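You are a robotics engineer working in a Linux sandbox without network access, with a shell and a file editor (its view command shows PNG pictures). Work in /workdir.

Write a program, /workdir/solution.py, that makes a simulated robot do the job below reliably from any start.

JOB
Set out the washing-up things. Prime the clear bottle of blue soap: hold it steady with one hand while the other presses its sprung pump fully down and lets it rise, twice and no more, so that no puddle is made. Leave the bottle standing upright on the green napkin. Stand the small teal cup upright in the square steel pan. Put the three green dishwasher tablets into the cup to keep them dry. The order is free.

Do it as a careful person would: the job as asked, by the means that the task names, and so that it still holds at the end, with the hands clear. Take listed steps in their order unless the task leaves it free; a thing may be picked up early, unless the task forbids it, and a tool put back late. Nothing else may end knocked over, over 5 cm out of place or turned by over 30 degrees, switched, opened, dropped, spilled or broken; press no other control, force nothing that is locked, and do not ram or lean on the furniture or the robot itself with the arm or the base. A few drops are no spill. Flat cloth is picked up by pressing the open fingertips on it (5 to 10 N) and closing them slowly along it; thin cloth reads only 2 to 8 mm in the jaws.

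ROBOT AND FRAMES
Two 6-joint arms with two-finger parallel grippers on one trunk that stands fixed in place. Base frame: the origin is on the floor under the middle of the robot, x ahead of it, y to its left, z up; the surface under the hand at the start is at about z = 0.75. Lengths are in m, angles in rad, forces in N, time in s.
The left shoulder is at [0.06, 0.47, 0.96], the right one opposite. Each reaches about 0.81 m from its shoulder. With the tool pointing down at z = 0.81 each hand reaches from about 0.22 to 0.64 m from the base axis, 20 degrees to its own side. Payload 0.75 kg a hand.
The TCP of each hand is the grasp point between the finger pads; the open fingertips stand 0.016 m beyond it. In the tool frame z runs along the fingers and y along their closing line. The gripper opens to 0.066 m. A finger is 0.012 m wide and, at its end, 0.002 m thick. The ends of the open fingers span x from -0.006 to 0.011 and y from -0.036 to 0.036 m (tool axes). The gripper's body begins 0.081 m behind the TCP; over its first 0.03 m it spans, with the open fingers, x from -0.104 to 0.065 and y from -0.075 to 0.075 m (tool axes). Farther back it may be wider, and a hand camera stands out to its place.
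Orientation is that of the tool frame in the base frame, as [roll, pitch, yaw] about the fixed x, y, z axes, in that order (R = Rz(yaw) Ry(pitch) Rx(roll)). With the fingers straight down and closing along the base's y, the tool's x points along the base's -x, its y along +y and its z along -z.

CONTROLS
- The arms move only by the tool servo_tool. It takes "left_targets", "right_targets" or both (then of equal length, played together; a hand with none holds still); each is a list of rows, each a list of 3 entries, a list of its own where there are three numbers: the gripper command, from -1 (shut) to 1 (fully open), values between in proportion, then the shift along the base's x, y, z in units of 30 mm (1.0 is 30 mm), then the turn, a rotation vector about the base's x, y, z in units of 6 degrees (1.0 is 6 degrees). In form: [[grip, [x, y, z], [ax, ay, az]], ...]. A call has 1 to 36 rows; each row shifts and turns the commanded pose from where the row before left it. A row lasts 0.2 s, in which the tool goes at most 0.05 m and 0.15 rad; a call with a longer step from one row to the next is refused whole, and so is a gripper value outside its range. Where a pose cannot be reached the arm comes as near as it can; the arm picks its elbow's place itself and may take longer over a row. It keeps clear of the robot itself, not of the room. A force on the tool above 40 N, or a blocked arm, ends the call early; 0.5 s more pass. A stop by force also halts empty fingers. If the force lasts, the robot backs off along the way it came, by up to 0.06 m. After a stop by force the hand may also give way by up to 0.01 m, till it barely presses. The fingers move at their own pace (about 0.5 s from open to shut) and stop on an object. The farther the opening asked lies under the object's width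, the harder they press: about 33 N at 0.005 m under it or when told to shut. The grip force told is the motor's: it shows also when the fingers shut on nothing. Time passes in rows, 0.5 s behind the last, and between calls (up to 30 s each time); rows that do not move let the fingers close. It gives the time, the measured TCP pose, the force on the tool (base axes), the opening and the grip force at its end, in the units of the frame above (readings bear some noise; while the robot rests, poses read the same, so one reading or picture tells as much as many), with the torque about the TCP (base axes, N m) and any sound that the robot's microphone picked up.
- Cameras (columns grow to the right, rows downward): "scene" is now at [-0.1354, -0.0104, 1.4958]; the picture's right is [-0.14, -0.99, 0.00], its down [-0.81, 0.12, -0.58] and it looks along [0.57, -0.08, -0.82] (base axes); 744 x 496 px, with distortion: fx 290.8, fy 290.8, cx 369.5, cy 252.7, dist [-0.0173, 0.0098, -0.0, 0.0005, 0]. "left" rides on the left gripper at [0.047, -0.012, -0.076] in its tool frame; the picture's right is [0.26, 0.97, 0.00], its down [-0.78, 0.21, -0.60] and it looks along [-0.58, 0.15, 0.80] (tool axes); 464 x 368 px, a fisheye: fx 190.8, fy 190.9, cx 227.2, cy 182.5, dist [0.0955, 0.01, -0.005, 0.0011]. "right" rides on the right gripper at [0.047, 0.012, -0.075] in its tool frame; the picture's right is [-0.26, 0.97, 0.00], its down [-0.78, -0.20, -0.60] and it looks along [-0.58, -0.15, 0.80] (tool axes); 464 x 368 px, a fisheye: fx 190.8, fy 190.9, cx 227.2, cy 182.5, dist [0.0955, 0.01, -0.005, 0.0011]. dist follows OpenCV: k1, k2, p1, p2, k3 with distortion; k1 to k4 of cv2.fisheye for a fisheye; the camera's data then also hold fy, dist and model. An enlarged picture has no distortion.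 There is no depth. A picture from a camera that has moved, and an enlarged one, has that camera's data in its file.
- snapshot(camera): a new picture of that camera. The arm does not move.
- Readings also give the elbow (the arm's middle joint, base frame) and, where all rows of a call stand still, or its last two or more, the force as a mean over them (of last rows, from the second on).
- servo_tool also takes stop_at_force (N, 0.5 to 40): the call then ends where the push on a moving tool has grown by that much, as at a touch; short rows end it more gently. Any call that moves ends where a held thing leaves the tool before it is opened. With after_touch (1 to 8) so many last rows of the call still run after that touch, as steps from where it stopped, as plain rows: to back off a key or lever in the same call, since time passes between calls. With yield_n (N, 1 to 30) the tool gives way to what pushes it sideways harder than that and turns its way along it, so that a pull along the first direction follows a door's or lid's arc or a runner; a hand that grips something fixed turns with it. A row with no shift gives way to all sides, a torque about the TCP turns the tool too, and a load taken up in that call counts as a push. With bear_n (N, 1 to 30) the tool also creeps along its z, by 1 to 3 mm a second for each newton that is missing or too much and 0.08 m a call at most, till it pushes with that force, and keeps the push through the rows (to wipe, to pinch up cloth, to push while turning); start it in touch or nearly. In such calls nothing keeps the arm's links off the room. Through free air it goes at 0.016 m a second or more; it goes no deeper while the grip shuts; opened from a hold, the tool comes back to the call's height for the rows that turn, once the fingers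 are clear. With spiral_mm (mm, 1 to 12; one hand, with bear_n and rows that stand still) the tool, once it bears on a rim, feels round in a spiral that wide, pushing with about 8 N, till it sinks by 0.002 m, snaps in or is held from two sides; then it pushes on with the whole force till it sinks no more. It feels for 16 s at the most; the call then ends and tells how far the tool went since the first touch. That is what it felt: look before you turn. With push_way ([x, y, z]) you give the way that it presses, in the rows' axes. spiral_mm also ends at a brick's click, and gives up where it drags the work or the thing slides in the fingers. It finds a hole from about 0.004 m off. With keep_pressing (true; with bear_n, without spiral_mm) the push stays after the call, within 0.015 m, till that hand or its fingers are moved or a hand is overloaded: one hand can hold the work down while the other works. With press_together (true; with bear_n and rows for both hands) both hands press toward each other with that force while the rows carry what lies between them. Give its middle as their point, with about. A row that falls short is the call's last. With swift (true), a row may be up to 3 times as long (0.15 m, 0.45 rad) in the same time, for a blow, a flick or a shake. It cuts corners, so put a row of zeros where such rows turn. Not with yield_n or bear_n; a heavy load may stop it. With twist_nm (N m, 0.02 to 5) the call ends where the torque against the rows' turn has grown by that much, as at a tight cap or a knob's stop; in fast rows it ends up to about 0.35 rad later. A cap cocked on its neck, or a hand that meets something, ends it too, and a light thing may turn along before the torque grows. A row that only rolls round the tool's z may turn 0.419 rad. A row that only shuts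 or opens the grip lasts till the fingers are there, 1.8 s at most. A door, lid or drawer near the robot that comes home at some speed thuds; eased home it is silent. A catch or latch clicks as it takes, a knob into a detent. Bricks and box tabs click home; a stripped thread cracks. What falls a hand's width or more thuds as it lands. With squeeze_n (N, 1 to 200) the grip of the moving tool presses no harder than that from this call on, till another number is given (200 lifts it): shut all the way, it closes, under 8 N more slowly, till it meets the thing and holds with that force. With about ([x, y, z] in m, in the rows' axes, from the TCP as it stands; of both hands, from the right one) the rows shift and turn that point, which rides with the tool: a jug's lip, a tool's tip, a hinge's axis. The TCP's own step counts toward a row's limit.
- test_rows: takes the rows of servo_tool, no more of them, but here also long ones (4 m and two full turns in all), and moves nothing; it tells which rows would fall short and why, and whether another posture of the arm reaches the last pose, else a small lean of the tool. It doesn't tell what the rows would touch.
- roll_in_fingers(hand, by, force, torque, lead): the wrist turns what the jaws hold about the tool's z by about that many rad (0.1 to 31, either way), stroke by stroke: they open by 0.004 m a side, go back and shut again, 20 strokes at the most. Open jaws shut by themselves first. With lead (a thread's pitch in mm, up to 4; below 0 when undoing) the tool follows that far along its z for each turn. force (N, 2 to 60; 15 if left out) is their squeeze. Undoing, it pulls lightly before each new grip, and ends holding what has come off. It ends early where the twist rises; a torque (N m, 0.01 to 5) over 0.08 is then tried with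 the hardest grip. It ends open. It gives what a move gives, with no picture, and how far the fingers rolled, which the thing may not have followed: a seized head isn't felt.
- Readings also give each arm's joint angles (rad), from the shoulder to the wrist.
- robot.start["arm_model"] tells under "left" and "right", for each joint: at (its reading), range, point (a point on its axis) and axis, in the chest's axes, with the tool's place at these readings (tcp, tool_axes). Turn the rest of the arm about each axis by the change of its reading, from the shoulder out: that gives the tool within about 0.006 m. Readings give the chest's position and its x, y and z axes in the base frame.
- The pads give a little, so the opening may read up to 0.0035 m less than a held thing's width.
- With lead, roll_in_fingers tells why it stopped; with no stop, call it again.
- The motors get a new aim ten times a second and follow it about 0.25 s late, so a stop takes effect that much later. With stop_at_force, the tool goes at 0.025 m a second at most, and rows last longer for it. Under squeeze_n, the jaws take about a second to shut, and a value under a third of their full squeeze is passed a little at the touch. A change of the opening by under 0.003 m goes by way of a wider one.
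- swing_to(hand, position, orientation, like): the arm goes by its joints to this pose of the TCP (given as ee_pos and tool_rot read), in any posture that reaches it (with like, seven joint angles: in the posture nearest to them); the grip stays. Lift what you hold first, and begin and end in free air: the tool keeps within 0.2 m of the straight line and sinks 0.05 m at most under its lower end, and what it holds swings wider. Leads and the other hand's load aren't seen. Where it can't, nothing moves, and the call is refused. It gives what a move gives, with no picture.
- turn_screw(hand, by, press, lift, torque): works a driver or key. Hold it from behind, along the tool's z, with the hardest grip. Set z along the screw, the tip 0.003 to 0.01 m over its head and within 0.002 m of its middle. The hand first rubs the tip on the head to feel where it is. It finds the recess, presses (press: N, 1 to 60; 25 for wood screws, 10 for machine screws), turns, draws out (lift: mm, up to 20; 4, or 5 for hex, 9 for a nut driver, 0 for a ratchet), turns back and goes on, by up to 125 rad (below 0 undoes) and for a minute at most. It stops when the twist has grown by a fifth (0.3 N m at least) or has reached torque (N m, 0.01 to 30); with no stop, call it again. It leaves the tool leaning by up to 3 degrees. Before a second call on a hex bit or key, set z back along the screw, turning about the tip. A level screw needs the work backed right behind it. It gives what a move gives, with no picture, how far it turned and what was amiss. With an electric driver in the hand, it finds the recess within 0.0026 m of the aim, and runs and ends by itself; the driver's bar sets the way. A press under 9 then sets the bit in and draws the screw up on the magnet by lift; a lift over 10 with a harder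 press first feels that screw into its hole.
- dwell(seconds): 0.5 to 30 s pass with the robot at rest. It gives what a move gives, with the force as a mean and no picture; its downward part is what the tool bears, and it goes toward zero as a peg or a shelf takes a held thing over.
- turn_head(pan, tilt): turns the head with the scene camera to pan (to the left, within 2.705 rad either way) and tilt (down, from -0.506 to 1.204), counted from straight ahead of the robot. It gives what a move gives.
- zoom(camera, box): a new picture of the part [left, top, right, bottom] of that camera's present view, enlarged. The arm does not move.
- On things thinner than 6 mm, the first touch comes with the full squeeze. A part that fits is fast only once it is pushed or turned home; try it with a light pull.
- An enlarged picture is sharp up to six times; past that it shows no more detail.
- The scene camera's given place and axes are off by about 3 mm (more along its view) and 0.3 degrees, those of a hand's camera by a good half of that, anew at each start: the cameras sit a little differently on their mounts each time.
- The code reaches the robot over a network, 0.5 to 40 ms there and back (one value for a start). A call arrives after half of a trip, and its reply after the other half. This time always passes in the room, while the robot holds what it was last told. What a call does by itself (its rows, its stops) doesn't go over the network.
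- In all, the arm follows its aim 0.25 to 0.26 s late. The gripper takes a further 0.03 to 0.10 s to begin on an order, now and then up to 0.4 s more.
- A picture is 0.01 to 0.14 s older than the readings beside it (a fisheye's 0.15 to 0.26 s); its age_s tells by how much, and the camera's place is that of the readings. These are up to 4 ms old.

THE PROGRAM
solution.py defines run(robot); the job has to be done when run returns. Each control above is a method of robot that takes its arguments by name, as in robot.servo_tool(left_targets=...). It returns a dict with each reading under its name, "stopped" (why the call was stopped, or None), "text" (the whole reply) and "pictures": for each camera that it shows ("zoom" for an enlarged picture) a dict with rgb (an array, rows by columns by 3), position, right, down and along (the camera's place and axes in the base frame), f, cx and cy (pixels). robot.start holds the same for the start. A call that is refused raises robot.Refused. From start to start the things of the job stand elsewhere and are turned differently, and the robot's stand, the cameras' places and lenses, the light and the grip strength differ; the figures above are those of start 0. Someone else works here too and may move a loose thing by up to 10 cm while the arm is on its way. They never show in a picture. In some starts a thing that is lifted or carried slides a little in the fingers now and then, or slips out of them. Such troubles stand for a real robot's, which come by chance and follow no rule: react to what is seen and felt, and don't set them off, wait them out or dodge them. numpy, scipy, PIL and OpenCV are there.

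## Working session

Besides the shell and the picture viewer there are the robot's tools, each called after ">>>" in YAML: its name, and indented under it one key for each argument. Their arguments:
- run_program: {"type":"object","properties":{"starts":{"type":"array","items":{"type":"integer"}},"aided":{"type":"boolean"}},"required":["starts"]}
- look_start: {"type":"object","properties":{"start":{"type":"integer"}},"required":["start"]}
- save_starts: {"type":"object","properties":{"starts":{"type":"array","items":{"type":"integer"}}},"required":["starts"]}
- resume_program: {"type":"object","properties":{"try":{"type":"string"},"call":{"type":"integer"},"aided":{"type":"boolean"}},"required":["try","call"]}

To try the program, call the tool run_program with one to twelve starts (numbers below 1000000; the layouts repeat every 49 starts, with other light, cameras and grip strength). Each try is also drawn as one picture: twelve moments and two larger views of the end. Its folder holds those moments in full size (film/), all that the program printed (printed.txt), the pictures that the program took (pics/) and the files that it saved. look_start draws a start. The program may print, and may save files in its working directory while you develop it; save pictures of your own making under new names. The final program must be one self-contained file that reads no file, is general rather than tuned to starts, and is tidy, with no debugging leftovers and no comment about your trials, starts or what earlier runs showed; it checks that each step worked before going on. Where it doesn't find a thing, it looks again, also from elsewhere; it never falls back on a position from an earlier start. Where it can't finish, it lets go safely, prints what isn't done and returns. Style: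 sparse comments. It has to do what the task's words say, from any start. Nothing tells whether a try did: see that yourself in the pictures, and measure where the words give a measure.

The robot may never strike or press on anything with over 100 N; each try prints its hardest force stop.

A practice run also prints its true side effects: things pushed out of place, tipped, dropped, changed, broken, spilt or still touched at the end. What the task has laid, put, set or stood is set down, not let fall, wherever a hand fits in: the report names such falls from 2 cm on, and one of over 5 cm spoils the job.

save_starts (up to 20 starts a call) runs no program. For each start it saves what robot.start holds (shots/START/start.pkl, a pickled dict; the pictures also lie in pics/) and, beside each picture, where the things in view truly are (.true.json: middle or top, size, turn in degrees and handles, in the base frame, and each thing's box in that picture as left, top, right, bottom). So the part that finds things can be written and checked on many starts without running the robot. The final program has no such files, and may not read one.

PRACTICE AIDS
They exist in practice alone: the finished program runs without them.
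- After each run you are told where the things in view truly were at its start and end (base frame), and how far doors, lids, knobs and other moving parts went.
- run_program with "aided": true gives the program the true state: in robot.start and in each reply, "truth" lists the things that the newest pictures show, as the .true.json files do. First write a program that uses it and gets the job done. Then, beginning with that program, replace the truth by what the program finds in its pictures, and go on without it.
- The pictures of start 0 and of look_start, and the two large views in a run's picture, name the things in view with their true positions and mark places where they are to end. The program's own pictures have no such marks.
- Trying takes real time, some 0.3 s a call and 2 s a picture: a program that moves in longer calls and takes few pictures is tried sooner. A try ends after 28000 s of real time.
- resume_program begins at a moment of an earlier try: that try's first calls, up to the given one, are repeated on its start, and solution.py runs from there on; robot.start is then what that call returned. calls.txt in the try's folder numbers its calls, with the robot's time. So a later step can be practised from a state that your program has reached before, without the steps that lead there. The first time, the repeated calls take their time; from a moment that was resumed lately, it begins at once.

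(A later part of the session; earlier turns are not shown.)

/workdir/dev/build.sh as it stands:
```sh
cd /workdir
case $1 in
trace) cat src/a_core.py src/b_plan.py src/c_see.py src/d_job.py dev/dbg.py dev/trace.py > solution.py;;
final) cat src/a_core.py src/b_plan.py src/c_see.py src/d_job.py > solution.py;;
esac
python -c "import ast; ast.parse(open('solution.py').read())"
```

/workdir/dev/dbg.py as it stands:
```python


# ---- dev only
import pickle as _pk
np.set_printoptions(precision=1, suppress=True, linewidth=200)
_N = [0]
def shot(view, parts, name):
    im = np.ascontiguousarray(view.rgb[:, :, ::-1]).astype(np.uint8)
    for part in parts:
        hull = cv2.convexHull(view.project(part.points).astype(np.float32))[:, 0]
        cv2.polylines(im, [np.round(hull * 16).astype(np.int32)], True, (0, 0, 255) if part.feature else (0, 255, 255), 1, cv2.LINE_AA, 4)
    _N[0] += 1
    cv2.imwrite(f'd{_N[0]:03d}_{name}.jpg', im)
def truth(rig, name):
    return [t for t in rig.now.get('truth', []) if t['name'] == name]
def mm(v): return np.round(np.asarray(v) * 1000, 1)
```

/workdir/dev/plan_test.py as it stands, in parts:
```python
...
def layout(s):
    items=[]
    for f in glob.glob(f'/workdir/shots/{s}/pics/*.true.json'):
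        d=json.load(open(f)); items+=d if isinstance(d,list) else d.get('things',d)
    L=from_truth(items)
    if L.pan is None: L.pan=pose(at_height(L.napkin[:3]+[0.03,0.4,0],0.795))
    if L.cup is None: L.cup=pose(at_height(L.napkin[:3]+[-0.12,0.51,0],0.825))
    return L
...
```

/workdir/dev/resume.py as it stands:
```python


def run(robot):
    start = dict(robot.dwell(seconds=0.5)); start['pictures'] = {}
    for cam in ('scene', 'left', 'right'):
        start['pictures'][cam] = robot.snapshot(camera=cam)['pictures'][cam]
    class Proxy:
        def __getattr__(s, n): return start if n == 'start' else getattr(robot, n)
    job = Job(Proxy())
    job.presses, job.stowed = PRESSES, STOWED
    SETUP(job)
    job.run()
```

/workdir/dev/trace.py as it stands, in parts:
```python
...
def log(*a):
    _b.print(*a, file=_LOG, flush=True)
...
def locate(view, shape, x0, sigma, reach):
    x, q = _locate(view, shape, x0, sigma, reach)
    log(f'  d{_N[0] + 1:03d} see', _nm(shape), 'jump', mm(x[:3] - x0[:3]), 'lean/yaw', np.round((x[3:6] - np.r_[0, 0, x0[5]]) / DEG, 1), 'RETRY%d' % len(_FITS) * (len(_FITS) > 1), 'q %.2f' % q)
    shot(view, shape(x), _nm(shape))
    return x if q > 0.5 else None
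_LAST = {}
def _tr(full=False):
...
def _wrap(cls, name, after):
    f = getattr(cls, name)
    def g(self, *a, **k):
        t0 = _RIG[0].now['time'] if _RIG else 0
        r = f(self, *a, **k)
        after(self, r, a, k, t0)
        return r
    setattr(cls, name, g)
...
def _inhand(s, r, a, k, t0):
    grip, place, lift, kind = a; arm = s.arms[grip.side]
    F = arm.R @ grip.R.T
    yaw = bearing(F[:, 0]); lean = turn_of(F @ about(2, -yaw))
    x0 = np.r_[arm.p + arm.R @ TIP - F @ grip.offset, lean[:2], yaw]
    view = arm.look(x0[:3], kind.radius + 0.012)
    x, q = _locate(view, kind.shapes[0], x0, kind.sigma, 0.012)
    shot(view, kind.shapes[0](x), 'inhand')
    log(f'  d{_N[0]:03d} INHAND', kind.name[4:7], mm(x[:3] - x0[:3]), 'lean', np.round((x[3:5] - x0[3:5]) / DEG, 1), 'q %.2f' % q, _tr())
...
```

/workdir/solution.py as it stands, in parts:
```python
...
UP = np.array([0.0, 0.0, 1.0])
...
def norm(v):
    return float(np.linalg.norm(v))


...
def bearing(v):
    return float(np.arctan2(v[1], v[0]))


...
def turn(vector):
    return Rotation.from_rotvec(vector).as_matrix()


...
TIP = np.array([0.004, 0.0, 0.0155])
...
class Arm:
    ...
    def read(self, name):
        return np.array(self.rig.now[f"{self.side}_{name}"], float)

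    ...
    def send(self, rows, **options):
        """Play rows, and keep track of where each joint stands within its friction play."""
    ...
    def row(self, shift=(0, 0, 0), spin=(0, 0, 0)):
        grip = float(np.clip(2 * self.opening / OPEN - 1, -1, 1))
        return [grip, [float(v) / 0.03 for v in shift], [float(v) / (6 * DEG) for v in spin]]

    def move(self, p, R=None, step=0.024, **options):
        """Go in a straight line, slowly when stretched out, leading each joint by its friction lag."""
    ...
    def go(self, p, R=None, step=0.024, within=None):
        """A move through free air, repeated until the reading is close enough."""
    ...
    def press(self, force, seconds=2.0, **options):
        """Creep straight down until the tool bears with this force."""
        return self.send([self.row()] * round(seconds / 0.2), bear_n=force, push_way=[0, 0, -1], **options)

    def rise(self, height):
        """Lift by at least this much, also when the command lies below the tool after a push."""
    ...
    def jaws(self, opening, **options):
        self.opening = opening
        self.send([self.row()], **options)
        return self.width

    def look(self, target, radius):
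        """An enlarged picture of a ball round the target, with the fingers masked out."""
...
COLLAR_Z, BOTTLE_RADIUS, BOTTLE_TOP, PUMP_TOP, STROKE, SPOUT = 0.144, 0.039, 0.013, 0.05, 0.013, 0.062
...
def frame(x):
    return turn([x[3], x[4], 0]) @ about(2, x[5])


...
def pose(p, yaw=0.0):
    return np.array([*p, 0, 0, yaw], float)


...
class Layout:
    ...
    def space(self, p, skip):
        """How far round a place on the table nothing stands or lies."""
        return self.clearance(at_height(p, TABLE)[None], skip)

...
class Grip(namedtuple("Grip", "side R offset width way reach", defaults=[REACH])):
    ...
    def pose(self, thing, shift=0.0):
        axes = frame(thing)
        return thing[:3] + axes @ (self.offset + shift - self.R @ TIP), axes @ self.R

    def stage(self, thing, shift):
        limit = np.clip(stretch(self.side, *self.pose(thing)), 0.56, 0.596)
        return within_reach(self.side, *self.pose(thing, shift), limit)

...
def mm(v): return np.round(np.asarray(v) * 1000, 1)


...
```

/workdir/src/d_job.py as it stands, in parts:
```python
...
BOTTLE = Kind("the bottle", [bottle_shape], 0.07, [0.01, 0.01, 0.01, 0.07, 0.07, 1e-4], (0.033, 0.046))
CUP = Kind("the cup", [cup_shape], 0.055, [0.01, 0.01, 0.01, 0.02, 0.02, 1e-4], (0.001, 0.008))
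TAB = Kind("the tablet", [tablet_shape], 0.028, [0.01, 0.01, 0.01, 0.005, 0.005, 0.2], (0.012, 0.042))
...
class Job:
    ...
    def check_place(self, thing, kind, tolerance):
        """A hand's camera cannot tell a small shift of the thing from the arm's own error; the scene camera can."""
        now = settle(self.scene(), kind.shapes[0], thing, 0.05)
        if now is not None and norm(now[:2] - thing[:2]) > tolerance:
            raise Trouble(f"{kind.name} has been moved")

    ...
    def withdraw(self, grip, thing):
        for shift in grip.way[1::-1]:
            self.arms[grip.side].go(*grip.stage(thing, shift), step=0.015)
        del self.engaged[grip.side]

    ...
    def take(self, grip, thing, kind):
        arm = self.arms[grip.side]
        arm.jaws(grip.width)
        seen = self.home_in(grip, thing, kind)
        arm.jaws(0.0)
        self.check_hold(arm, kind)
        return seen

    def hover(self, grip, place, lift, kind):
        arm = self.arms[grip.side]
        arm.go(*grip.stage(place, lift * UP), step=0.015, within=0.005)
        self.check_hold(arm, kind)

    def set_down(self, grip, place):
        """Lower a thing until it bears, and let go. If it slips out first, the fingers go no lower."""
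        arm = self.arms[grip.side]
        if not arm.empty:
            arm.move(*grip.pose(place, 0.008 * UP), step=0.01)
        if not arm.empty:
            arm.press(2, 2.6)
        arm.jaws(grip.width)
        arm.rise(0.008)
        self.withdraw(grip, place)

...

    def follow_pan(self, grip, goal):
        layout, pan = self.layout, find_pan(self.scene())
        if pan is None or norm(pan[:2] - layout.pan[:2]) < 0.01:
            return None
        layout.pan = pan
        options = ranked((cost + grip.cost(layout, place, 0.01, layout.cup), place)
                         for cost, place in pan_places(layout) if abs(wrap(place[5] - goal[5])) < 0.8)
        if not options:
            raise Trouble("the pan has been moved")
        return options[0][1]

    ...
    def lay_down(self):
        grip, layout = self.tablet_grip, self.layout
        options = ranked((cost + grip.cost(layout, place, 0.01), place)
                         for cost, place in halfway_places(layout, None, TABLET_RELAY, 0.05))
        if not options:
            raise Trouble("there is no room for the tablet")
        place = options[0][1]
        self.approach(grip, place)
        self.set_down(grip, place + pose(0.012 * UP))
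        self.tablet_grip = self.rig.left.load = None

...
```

View /workdir/dev/v.png

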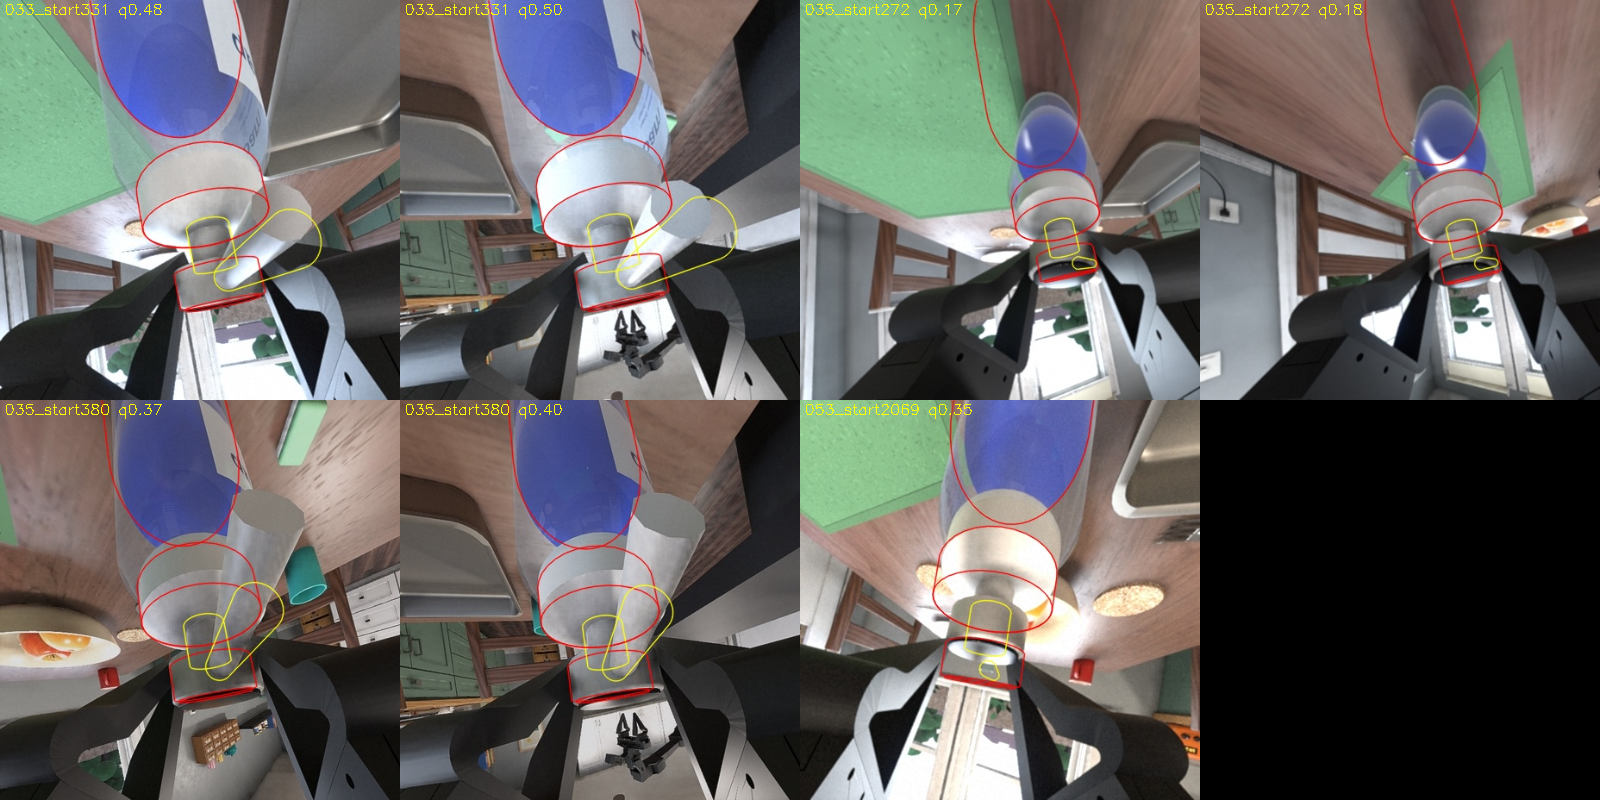

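```bash
cd /workdir; python - <<'EOF'
p='src/d_job.py'; s=open(p).read()
old=s[s.index('    def set_down(self'):s.index('    def follow_pan')]
new='''    def slide(self, grip):
        """How far the bottle has slid down in the fingers; nan if the hand's camera does not find it."""
        arm = self.arms[grip.side]
        tip, axes = arm.p + arm.R @ TIP, arm.R @ grip.R.T
        view = arm.look(tip - 0.025 * UP, 0.09)
        for swing in (0, 0.3, -0.3):
            lean = swing * arm.R[:, 1]
            held = np.array([*(tip - turn(lean) @ axes @ grip.offset), *lean[:2], bearing(axes[:, 0])])
            seen = locate(view, bottle_shape, held, BOTTLE.sigma, 0.03)
            if seen is not None:
                return (tip - seen[:3]) @ frame(seen)[:, 2] - grip.offset[2]
        return np.nan

    def ease_down(self, grip, place, slide):
        """A push with the fingers high on the head would work the pump, so stop as soon as it is seen to give."""
        arm = self.arms[grip.side]
        p, R = grip.pose(place, (slide + 0.022) * UP)
        if p[2] < arm.p[2]:
            arm.move(p, R, step=0.01)
        for _ in range(14):
            arm.send([arm.row(-0.003 * UP)])
            now = self.slide(grip)
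            if arm.empty or not now > slide - 0.0015:
                return
            slide = max(slide, now)

    def set_down(self, grip, place, kind):
        """Lower a thing until it bears, and let go. If it slips out first, the fingers go no lower."""
        arm = self.arms[grip.side]
        if kind is BOTTLE and (slide := self.slide(grip)) > 0.001:
            self.ease_down(grip, place, slide)
        elif not arm.empty:
            arm.move(*grip.pose(place, 0.008 * UP), step=0.01)
            if not arm.empty:
                arm.press(2, 2.6)
        arm.jaws(grip.width)
        arm.rise(0.008)
        self.withdraw(grip, place)

    def carry(self, plan, kind, review=None):
        """Take a thing along its places; review may choose another goal from above the planned one."""
        grip, (start, _, goal) = plan.grip, plan.places
        error = self.take(grip, start, kind) - start
        if kind in (BOTTLE, CUP) and norm(error[:2]) > 0.015:
            self.check_place(start, kind, 0.015)
        try:
            for place in plan.places:
                self.hover(grip, place + error, plan.lift, kind)
                if kind is BOTTLE and self.slide(grip) > 0.008 and self.layout.space(place, start) > BOTTLE_RADIUS:
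                    goal = place  # to be taken anew from here
                    break
            if review and (other := review(grip, goal)) is not None:
                goal = other
                self.hover(grip, goal + error, plan.lift, kind)
        except Trouble:
            arm = self.arms[grip.side]
            if not arm.empty:  # however badly it is held, put it back
                arm.move(*grip.stage(start + error, plan.lift * UP), step=0.015)
                self.set_down(grip, start + error, kind)
            raise
        self.set_down(grip, goal + error, kind)

'''
s=s.replace(old,new)
old='self.set_down(grip, place + pose(0.012 * UP))'; assert old in s
s=s.replace(old,'self.set_down(grip, place + pose(0.012 * UP), TAB)')
open(p,'w').write(s)
p='dev/trace.py'; s=open(p).read()
s=s.replace("    grip, place, lift, kind = a; arm = s.arms[grip.side]\n","    grip, place, lift, kind = a; arm = s.arms[grip.side]\n    if kind is BOTTLE: return\n")
s+="_wrap(Job, 'slide', lambda s, r, a, k, t0: log('  SLIDE', mm(r), 'c%d' % _LAST['n'], 'z', mm(s.arms[a[0].side].p[2]), 'w', mm(s.arms[a[0].side].width), '|', _tr()))\n"
open(p,'w').write(s)
EOF
sh dev/build.sh trace; cat dev/resume.py >> solution.py; cat >> solution.py <<'EOF'
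PRESSES, STOWED = 0, 0
def SETUP(job):
    job.tries_left = {job.bottle_step: 2}
    job.prime = lambda *a: None
EOF
```

```text
(no output)
```

>>> resume_program:
  try: "051_start2069"
  call: 2
  aided: true

```text
start 2069: the program ran to its end; ended at 52 s after 48 calls; force stops 0; side effects: none; picture: runs/055_start2069/film.png
truly, at the start (base frame, m): hand soap bottle middle [0.585, 0.024, 0.828], turned 84.0 degrees; hand soap pump middle [0.589, 0.024, 0.928], slid to -0.0 (shut 0.0, open 0.013); green napkin middle [0.52, -0.21, 0.75], its own corners [[0.647, -0.041, 0.75], [0.35, -0.083, 0.75], [0.392, -0.379, 0.75], [0.689, -0.338, 0.75]], 100% lying open; brush cup middle [0.4, 0.3, 0.788], turned 180.0 degrees; cakepan top [0.55, 0.19, 0.754], turned -180.0 degrees; dishwasher tablet middle [0.311, 0.179, 0.758], turned -110.0 degrees; dishwasher tablet middle [0.326, 0.015, 0.758], turned 101.0 degrees; dishwasher tablet middle [0.418, 0.061, 0.758], turned -72.0 degrees; cake pan middle [0.55, 0.19, 0.772], turned -180.0 degrees
truly, at the end (base frame, m): hand soap bottle middle [0.5, -0.023, 0.829], turned 43.0 degrees; hand soap pump middle [0.502, -0.026, 0.928], slid to -0.0 (shut 0.0, open 0.013); green napkin middle [0.52, -0.21, 0.75], its own corners [[0.647, -0.041, 0.75], [0.351, -0.083, 0.75], [0.392, -0.379, 0.75], [0.689, -0.338, 0.75]], 100% lying open; brush cup middle [0.4, 0.3, 0.788], turned 180.0 degrees; cakepan top [0.55, 0.19, 0.754], turned -180.0 degrees; dishwasher tablet middle [0.311, 0.179, 0.758], turned -110.0 degrees; dishwasher tablet middle [0.326, 0.015, 0.758], turned 101.0 degrees; dishwasher tablet middle [0.418, 0.061, 0.758], turned -72.0 degrees; bunch of keys middle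 [0.4, -0.23, 0.754], turned -150.0 degrees
truly, parts that move: hand soap pump slides from 0 (shut) to 13 (open) mm: -0 at the start, -0 to 6 on the way, -0 at the end
Not done: the pump was pressed 0 of 2 times; the bottle does not stand on the napkin; 0 of 3 tablets are in the cup; the cup does not stand in the pan.
```

```bash
cd /workdir; sed -n '13,80p' runs/055_start2069/trace.txt | cut -c1-150
```

```text
 l go c14 off [-0.   1.7 -0.1] w 59.8 | 
  FINAL bot err [ 0.1  2.1 -1.8] q 0.63 pitch 39 stretch 0.548
 l jaws[0.0] c16 p [586.8  25.5 928.6] w 37.4 g 30.0 F [ 2.3 -3.7  6.9] | bot 585 24 750 t1
 l go c19 off [-0.2  1.  -3.4] w 37.4 | bot 584 24 770 t1
  HOVER off [-0.2  1.  -3.4] stretch 0.553 dt 3.0
  d006 see bot jump [-0.4 -0.6  3. ] lean/yaw [-0.2  0.2  0. ]  q 0.60
  SLIDE -2.9 c20 z 949.7 w 37.4 | 
 l go c23 off [-1.  -1.8  7.7] w 37.7 | bot 497 -15 749 t5; pump 2.9
  HOVER off [-1.  -1.8  7.7] stretch 0.520 dt 4.2
  d007 see bot jump [  6.7 -11.2 -19.4] lean/yaw [-0.7  0.9 -0. ] RETRY11 q 0.33
  d008 see bot jump [-15.5 -13.6  -3.4] lean/yaw [16.1  5.2  0. ] RETRY11 q 0.29
  d009 see bot jump [ -1.9   2.9 -18.5] lean/yaw [-10.7  -5.8   0. ]  q 0.52
  SLIDE 18.5 c24 z 960.7 w 37.7 | pump 2.8
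  d010 see bot jump [  0.9  -2.8 -23.2] lean/yaw [-6.  -2.9 -0. ]  q 0.85
  SLIDE 21.9 c25 z 960.7 w 37.7 | pump 2.3
  d011 see bot jump [  1.   -3.1 -24. ] lean/yaw [-6.1 -2.9  0. ]  q 0.86
  SLIDE 22.7 c27 z 961.5 w 37.7 | pump 2.1
  d012 see bot jump [  0.8  -2.7 -24.4] lean/yaw [-5.9 -3.1 -0. ]  q 0.95
  SLIDE 23.1 c29 z 961.9 w 37.7 | pump 1.3
  d013 see bot jump [  0.9  -2.6 -24.4] lean/yaw [-5.7 -3.  -0. ]  q 0.95
  SLIDE 23.2 c31 z 961.3 w 37.7 | bot 497 -15 749 t4; pump 1.9
  d014 see bot jump [  0.6  -2.1 -23.1] lean/yaw [-5.4 -2.8  0. ]  q 0.84
  SLIDE 22.0 c33 z 960.3 w 37.7 | bot 498 -15 749 t4; pump 3.0
  d015 see bot jump [  6.1  -9.7 -18.4] lean/yaw [ 0.3  1.5 -0. ] RETRY11 q 0.37
  d016 see bot jump [-15.4  -2.3   1.4] lean/yaw [16.7  4.2  0. ] RETRY11 q 0.26
  d017 see bot jump [ -2.3   3.6 -18.7] lean/yaw [-9.7 -5.2  0. ] RETRY4 q 0.52
  SLIDE 19.1 c35 z 958.2 w 37.7 | bot 498 -16 749 t4; pump 4.9
 l jaws[0.06] c36 p [506.6  -4.6 950.4] w 59.8 g 0.0 F [-0.8 -1.3  3.2] | bot 500 -23 750 t0; pump 0.0
 l rise[0.008] c39 p [505.8  -1.9 958.3] w 59.8 g 0.2 F [-0.4 -0.5 -8.8] | 
 l go c40 off [ 4.2  3.2 -1.4] w 59.5 | 
 l go c41 off [0.8 0.  0.7] w 59.5 | 
SURVEY s018 {'bot': '500 -20 313', 'cup': '403 304 -0', 'pan': '552 193 -0', 'nap': '522 -207 8'} ['312 182 72 h16', '328 18 100 h16', '420 64 108 h16
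   truth bot 500 -23 750 t0; pump 0.0; nap 520 -210 1.00; cup 400 300 750 t0; tab 311 179 750 t0; tab 326 15 750 t0; tab 418 61 750 t0; key 400 -230 7
SURVEY s019 {'bot': '500 -20 313', 'cup': '404 304 -0', 'pan': '552 193 -0', 'nap': '522 -207 8'} ['312 182 72 h16', '328 18 100 h16', '420 64 108 h16
   truth bot 500 -23 750 t0; pump 0.0; nap 520 -210 1.00; cup 400 300 750 t0; tab 311 179 750 t0; tab 326 15 750 t0; tab 418 61 750 t0; key 400 -230 7
Not done: the pump was pressed 0 of 2 times; the bottle does not stand on the napkin; 0 of 3 tablets are in the cup; the cup does not stand in the pan
```

```bash
cd /workdir; ls; wc -l src/*; cat dev/build.sh; cat dev/resume.py
```

```text
dev
pics
runs
shots
solution.py
src
start0
  555 src/a_core.py
  363 src/b_plan.py
  189 src/c_see.py
  410 src/d_job.py
 1517 total
cd /workdir
case $1 in
trace) cat src/a_core.py src/b_plan.py src/c_see.py src/d_job.py dev/dbg.py dev/trace.py > solution.py;;
final) cat src/a_core.py src/b_plan.py src/c_see.py src/d_job.py > solution.py;;
esac
python -c "import ast; ast.parse(open('solution.py').read())"


def run(robot):
    start = dict(robot.dwell(seconds=0.5)); start['pictures'] = {}
    for cam in ('scene', 'left', 'right'):
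        start['pictures'][cam] = robot.snapshot(camera=cam)['pictures'][cam]
    class Proxy:
        def __getattr__(s, n): return start if n == 'start' else getattr(robot, n)
    job = Job(Proxy())
    job.presses, job.stowed = PRESSES, STOWED
    SETUP(job)
    job.run()
```

```bash
cd /workdir; cat src/d_job.py
```

```text
# ---------------------------------------------------------------- the job

Kind = namedtuple("Kind", "name shapes radius sigma widths")
BOTTLE = Kind("the bottle", [bottle_shape], 0.07, [0.01, 0.01, 0.01, 0.07, 0.07, 1e-4], (0.033, 0.046))
CUP = Kind("the cup", [cup_shape], 0.055, [0.01, 0.01, 0.01, 0.02, 0.02, 1e-4], (0.001, 0.008))
TAB = Kind("the tablet", [tablet_shape], 0.028, [0.01, 0.01, 0.01, 0.005, 0.005, 0.2], (0.012, 0.042))

REST = {side: inverse(side, np.array([0.28, -0.4 * s, 1.1]), tool(0.3 * s, np.pi / 2), 1) for side, s in MIRROR.items()}
LOOKOUT = {side: inverse(side, np.array([0.4, -0.15 * s, 1.1]), tool(0.5 * s, 1.1), 1) for side, s in MIRROR.items()}
SHOULDER_JOINT = np.eye(6)[1]
DROP_DEPTHS = (0.017, 0.014, 0.008)
TABLET_RELAY = np.array([0.3, 0.06, TABLE + TABLET[2]])
BOTTLE_RELAY = np.array([0.36, -0.05, TABLE + COLLAR_Z])


def tablet_kind(tablet):
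    size = tablet_size(tablet)
    boxes = [partial(box_shape, size, feature) for feature in ("green or white", "white")]
    return TAB._replace(shapes=TAB.shapes + boxes if size is TABLET else boxes)


class Job:
    def __init__(self, robot):
        self.rig = Rig(robot)
        self.arms = {"left": self.rig.left, "right": self.rig.right}
        self.layout = Layout()
        self.presses = self.stowed = 0
        self.engaged = {}
        self.tablet_grip = None
        self.tries_left = {self.bottle_step: 10, self.tablet_step: 14, self.bottle_relay: 6, self.cup_step: 5}

    # Moving and looking

    def travel(self, arm, goal):
        """Swing to these joint angles, with the arm raised on the way if it would pass close to something."""
        def room(*stops):
            poses = [forward(arm.side, q) for a, b in zip(stops, stops[1:]) for q in np.linspace(a, b, 16)]
            return min(min(self.layout.room(arm.side, p, R, OPEN), p[2] - TABLE - 0.02) for p, R in poses)

        start = arm.q
        need = min(0.06, room(start, start), room(goal, goal)) - 0.006
        ways = [(start, start - first * SHOULDER_JOINT, goal - last * SHOULDER_JOINT, goal)
                for first, last in ((0, 0), (0, 0.25), (0.25, 0), (0.25, 0.25), (0, 0.5), (0.5, 0), (0.5, 0.5))]
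        way = next((way for way in ways if room(*way) > need), ways[-1])
        for before, q in zip(way, way[1:]):
            if norm(q - before) > 0.1:
                arm.swing(q)

    def clear_hands(self):
        """Let go of whatever a step has left half done, all but a tablet in the air, and park the arms."""
        if self.tablet_grip and not self.holds(self.rig.left, TAB):
            self.tablet_grip = self.rig.left.load = None
        while self.engaged:
            side, (grip, thing) = self.engaged.popitem()
            arm = self.arms[side]
            self.layout.failures.append((side, arm.R))
            if arm.load is None:
                arm.jaws(grip.width)
            arm.rise(0.01)
            arm.go(*within_reach(side, arm.p + frame(thing) @ grip.way[0], arm.R))
        for side, arm in self.arms.items():
            self.travel(arm, REST[side])

    def scene(self):
        return self.rig.enlarge("scene", self.rig.scene, WORK_AREA)

    def loose_tablets(self):
        return 3 - self.stowed - bool(self.tablet_grip)

    def missing(self):
        names = [f"the {name}" for name in THINGS if getattr(self.layout, name) is None]
        return names + ["a tablet"] * (len(self.layout.tablets) < self.loose_tablets())

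    def survey(self):
        """Find the things with the scene camera, and what that misses with the hands' cameras."""
        before, view = self.layout, self.scene()
        self.layout = layout = read_layout(view, self.loose_tablets())
        layout.failures = before.failures
        layout.clutter += [(middle, radius) for middle, radius in before.clutter
                           if not view.shows(view.project(middle + ring(radius / 2, 0))).all()]
        self.stowed = min(self.stowed, 3 - len(layout.tablets))
        for side in ("right", "left"):
            if self.missing():
                arm = self.arms[side]
                self.travel(arm, LOOKOUT[side])
                view = arm.look(np.array([0.45, arm.p[1] / 3, TABLE]), 0.33)
                complete(layout, read_layout(view, self.loose_tablets()))
                self.travel(arm, REST[side])

    def spot(self, arm, thing, kind, reach):
        view = arm.look(thing[:3], kind.radius + reach)
        for shape in kind.shapes:
            seen = locate(view, shape, thing[:6], kind.sigma, reach)
            if seen is not None:
                return seen
        raise Trouble(f"{kind.name} is not where it was")

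    def check_place(self, thing, kind, tolerance):
        """A hand's camera cannot tell a small shift of the thing from the arm's own error; the scene camera can."""
        now = settle(self.scene(), kind.shapes[0], thing, 0.05)
        if now is not None and norm(now[:2] - thing[:2]) > tolerance:
            raise Trouble(f"{kind.name} has been moved")

    def approach(self, grip, thing):
        bend = np.sign(posture(grip.side, *grip.pose(thing))[1][4])
        self.travel(self.arms[grip.side], inverse(grip.side, *grip.stage(thing, grip.way[0] + 0.012 * UP), bend))
        self.engaged[grip.side] = (grip, thing)

    def home_in(self, grip, thing, kind):
        """Come down to a grip in stages, each corrected by the hand's camera. Gives the thing as the arm reads it."""
        arm = self.arms[grip.side]
        self.approach(grip, thing)
        for i, shift in enumerate(grip.way):
            for _ in range(3):
                arm.go(*grip.stage(thing, shift), step=0.012)
                thing = self.spot(arm, thing, kind, 0.012 if i else 0.04)
                if norm((grip.stage(thing, shift)[0] - arm.p)[:2]) < 0.003 + 0.12 * norm(shift):
                    break
        arm.go(*grip.pose(thing), step=0.008)
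        return thing

    def withdraw(self, grip, thing):
        for shift in grip.way[1::-1]:
            self.arms[grip.side].go(*grip.stage(thing, shift), step=0.015)
        del self.engaged[grip.side]

    # Carrying

    def holds(self, arm, kind):
        return kind.widths[0] < arm.width < kind.widths[1]

    def check_hold(self, arm, kind):
        if not self.holds(arm, kind):
            raise Trouble(f"{kind.name} is not in the fingers")

    def take(self, grip, thing, kind):
        arm = self.arms[grip.side]
        arm.jaws(grip.width)
        seen = self.home_in(grip, thing, kind)
        arm.jaws(0.0)
        self.check_hold(arm, kind)
        return seen

    def hover(self, grip, place, lift, kind):
        arm = self.arms[grip.side]
        arm.go(*grip.stage(place, lift * UP), step=0.015, within=0.005)
        self.check_hold(arm, kind)

    def slide(self, grip):
        """How far the bottle has slid down in the fingers; nan if the hand's camera does not find it."""
        arm = self.arms[grip.side]
        tip, axes = arm.p + arm.R @ TIP, arm.R @ grip.R.T
        view = arm.look(tip - 0.025 * UP, 0.09)
        for swing in (0, 0.3, -0.3):
            lean = swing * arm.R[:, 1]
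            held = np.array([*(tip - turn(lean) @ axes @ grip.offset), *lean[:2], bearing(axes[:, 0])])
            seen = locate(view, bottle_shape, held, BOTTLE.sigma, 0.03)
            if seen is not None:
                return (tip - seen[:3]) @ frame(seen)[:, 2] - grip.offset[2]
        return np.nan

    def ease_down(self, grip, place, slide):
        """A push with the fingers high on the head would work the pump, so stop as soon as it is seen to give."""
        arm = self.arms[grip.side]
        p, R = grip.pose(place, (slide + 0.022) * UP)
        if p[2] < arm.p[2]:
            arm.move(p, R, step=0.01)
        for _ in range(14):
            arm.send([arm.row(-0.003 * UP)])
            now = self.slide(grip)
            if arm.empty or not now > slide - 0.0015:
                return
            slide = max(slide, now)

    def set_down(self, grip, place, kind):
        """Lower a thing until it bears, and let go. If it slips out first, the fingers go no lower."""
        arm = self.arms[grip.side]
        if kind is BOTTLE and (slide := self.slide(grip)) > 0.001:
            self.ease_down(grip, place, slide)
        elif not arm.empty:
            arm.move(*grip.pose(place, 0.008 * UP), step=0.01)
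            if not arm.empty:
                arm.press(2, 2.6)
        arm.jaws(grip.width)
        arm.rise(0.008)
        self.withdraw(grip, place)

    def carry(self, plan, kind, review=None):
        """Take a thing along its places; review may choose another goal from above the planned one."""
        grip, (start, _, goal) = plan.grip, plan.places
        error = self.take(grip, start, kind) - start
        if kind in (BOTTLE, CUP) and norm(error[:2]) > 0.015:
            self.check_place(start, kind, 0.015)
        try:
            for place in plan.places:
                self.hover(grip, place + error, plan.lift, kind)
                if kind is BOTTLE and self.slide(grip) > 0.008 and self.layout.space(place, start) > BOTTLE_RADIUS:
                    goal = place  # to be taken anew from here
                    break
            if review and (other := review(grip, goal)) is not None:
                goal = other
                self.hover(grip, goal + error, plan.lift, kind)
        except Trouble:
            arm = self.arms[grip.side]
            if not arm.empty:  # however badly it is held, put it back
                arm.move(*grip.stage(start + error, plan.lift * UP), step=0.015)
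                self.set_down(grip, start + error, kind)
            raise
        self.set_down(grip, goal + error, kind)

    def follow_pan(self, grip, goal):
        layout, pan = self.layout, find_pan(self.scene())
        if pan is None or norm(pan[:2] - layout.pan[:2]) < 0.01:
            return None
        layout.pan = pan
        options = ranked((cost + grip.cost(layout, place, 0.01, layout.cup), place)
                         for cost, place in pan_places(layout) if abs(wrap(place[5] - goal[5])) < 0.8)
        if not options:
            raise Trouble("the pan has been moved")
        return options[0][1]

    # Priming

    def pump(self, holder, bottle):
        """The bottle's pose as the holding hand sees it, with the depth of the pump as a seventh number."""
        view = holder.look(bottle[:3], 0.08)
        sigma = [0.005, 0.005, 0.005, 0.03, 0.03, 1e-4, 0.01]
        fits = [fit(view, bottle_shape, [*bottle[:6], down], sigma, (14, 8, 4, 2)) for down in (0, STROKE / 2, STROKE)]
        seen, quality = max(fits, key=lambda result: result[1])
        if quality < 0.5:
            raise Trouble("the pump is not in sight")
        return seen

    def steady(self, hold):
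        """Bear on the bottle; see that both fingertips are on its shoulder and that it has kept its place."""
        holder = self.arms[hold.side]
        holder.jaws(hold.width)
        bottle = self.home_in(hold, self.layout.bottle, BOTTLE)
        holder.press(10, keep_pressing=True)
        bottle = self.pump(holder, bottle)
        for side in (-0.5, 0.5):
            x, y, z = (holder.p + holder.R @ (TIP + [0, side * holder.width, 0]) - bottle[:3]) @ frame(bottle)
            if np.hypot(x, y) > BOTTLE_RADIUS or abs(z - hold.offset[2]) > 0.003:
                raise Trouble("the bottle is not held")
        self.check_place(self.layout.bottle, BOTTLE, 0.007)
        return bottle

    def prime(self, hold, push):
        holder, presser = self.arms[hold.side], self.arms[push.side]
        presser.jaws(0.0)
        held = self.steady(hold)
        top = held[6]
        bottle = self.home_in(push, self.layout.bottle, BOTTLE)
        while True:
            self.presses += 1
            for force in (17, 22, 27):
                presser.press(force, keep_pressing=True)
                held = self.pump(holder, held)
                if held[6] - top > STROKE - 0.001:
                    break
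            if held[6] - top < 0.7 * STROKE:
                self.presses -= 1
                raise Trouble("the pump did not go down")
            presser.rise(STROKE + 0.015)
            held = self.pump(holder, held)
            if held[6] - top > 0.003:
                raise Trouble("the pump did not rise")
            if self.presses == 2:
                break
            bottle = self.spot(presser, bottle, BOTTLE, 0.012)
            presser.go(*push.pose(bottle), step=0.008)
        self.withdraw(push, bottle)
        self.travel(presser, REST[push.side])
        holder.rise(0.01)
        self.withdraw(hold, held)

    # Tablets

    def fetch(self, grip, tablet, drop):
        seen = self.take(grip, tablet, tablet_kind(tablet))
        self.layout.tablets = [other for other in self.layout.tablets if other is not tablet]
        p, R = grip.pose(tablet)
        self.tablet_grip, self.rig.left.load = grip, (box_shape(tablet_size(tablet), None, tablet)[0].points - p) @ R
        self.hover(grip, seen, 0.06, TAB)
        self.deliver(drop)

    def deliver(self, drop):
        """Release the tablet inside the cup; the jaws open only a little, as wider ones would wedge there."""
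        arm = self.rig.left
        cup = self.home_in(drop, self.layout.cup, CUP)
        self.check_hold(arm, TAB)
        for _ in range(3):
            arm.jaws(arm.width + 0.0055)
            arm.jaws(0.006)
            if not self.holds(arm, TAB):
                break
            arm.rise(0.006)
        else:
            raise Trouble("the tablet stays in the fingers")
        self.tablet_grip = arm.load = None
        self.stowed += 1
        self.withdraw(drop, cup)

    def lay_down(self):
        grip, layout = self.tablet_grip, self.layout
        options = ranked((cost + grip.cost(layout, place, 0.01), place)
                         for cost, place in halfway_places(layout, None, TABLET_RELAY, 0.05))
        if not options:
            raise Trouble("there is no room for the tablet")
        place = options[0][1]
        self.approach(grip, place)
        self.set_down(grip, place + pose(0.012 * UP), TAB)
        self.tablet_grip = self.rig.left.load = None

    # Choosing the next step

    def bottle_to_do(self):
        layout = self.layout
        if layout.bottle is None or layout.napkin is None:
            return False
        return self.presses < 2 or layout.on_napkin(layout.bottle) < 0.075

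    def bottle_step(self):
        layout = self.layout
        if not self.bottle_to_do():
            return None
        if self.presses < 2 and layout.ready_to_prime():
            _, hold, push = plan_priming(layout)
            if hold:
                return partial(self.prime, hold, push)
        plan = plan_bottle(layout, priming_places(layout) if self.presses < 2 else napkin_places(layout))
        return plan and partial(self.carry, plan, BOTTLE)

    def bottle_relay(self):
        """Where one grip cannot bring the bottle to its place, it first goes where it is easier to take."""
        layout = self.layout
        if not self.bottle_to_do() or not self.tries_left[self.bottle_step]:
            return None
        places = [(cost, place) for cost, place in halfway_places(layout, layout.bottle, BOTTLE_RELAY, 0.06)
                  if norm(place[:2] - layout.bottle[:2]) > 0.025]
        plan = plan_bottle(layout, places) or plan_bottle(layout, places, LOADED_REACH)
        return plan and partial(self.carry, plan, BOTTLE)

    def tablet_step(self):
        layout, drop = self.layout, None
        if layout.cup is not None:
            _, drop = next(dropping_grips(layout, DROP_DEPTHS[min(self.stowed, 2)]), (None, None))
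        if not drop:
            return None
        if self.tablet_grip:
            return partial(self.deliver, drop)
        options = ranked((cost, grip, tablet) for tablet in layout.tablets
                         for cost, grip in islice(tablet_grips(layout, tablet, ["left"], (0, 2)), 1))
        if options:
            return partial(self.fetch, *options[0][1:], drop)
        for off_middle, tablet in product((0.0, 0.22), layout.tablets):
            places = halfway_places(layout, tablet, at_height(TABLET_RELAY, tablet[2]), 0.05)
            grips = tablet_grips(layout, tablet, self.arms, range(4), off_middle)
            plan = plan_carry(layout, tablet, grips, places, partial(over_the_pan, tablet))
            if plan:
                return partial(self.carry, plan, tablet_kind(tablet))
        return None

    def cup_step(self):
        layout = self.layout
        if layout.cup is None or layout.pan is None or layout.in_pan(layout.cup):
            return None
        plan = plan_carry(layout, layout.cup, cup_grips(layout), pan_places(layout), partial(over_the_pan, layout.cup))
        return plan and partial(self.carry, plan, CUP, self.follow_pan)

    def next_step(self):
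        for choose in [self.tablet_step] if self.tablet_grip else self.tries_left:
            step = self.tries_left[choose] and choose()
            if step:
                self.tries_left[choose] -= 1
                return step
        return self.tablet_grip and self.lay_down

    def undone(self):
        layout = self.layout
        stands = layout.bottle is not None and layout.on_napkin(layout.bottle) > 0.05
        checks = {f"the pump was pressed {self.presses} of 2 times": self.presses == 2,
                  "the bottle does not stand on the napkin": stands,
                  f"{self.stowed} of 3 tablets are in the cup": self.stowed == 3,
                  "the cup does not stand in the pan": layout.cup is not None and layout.in_pan(layout.cup)}
        lost = [f"{name} was not found" for name in self.missing()]
        return [text for text, done in checks.items() if not done] + lost

    def run(self):
        for attempt in range(40):
            try:
                self.clear_hands()
                if attempt == 0:
                    for arm in self.arms.values():
                        arm.find_mount()
                self.survey()
                step = self.next_step()
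                if not step:
                    break
                step()
            except Trouble as trouble:
                print(f"Looking again: {trouble}.")
        undone = self.undone()
        print("Not done: " + "; ".join(undone) + "." if undone else "Done.")


def run(robot):
    Job(robot).run()
```

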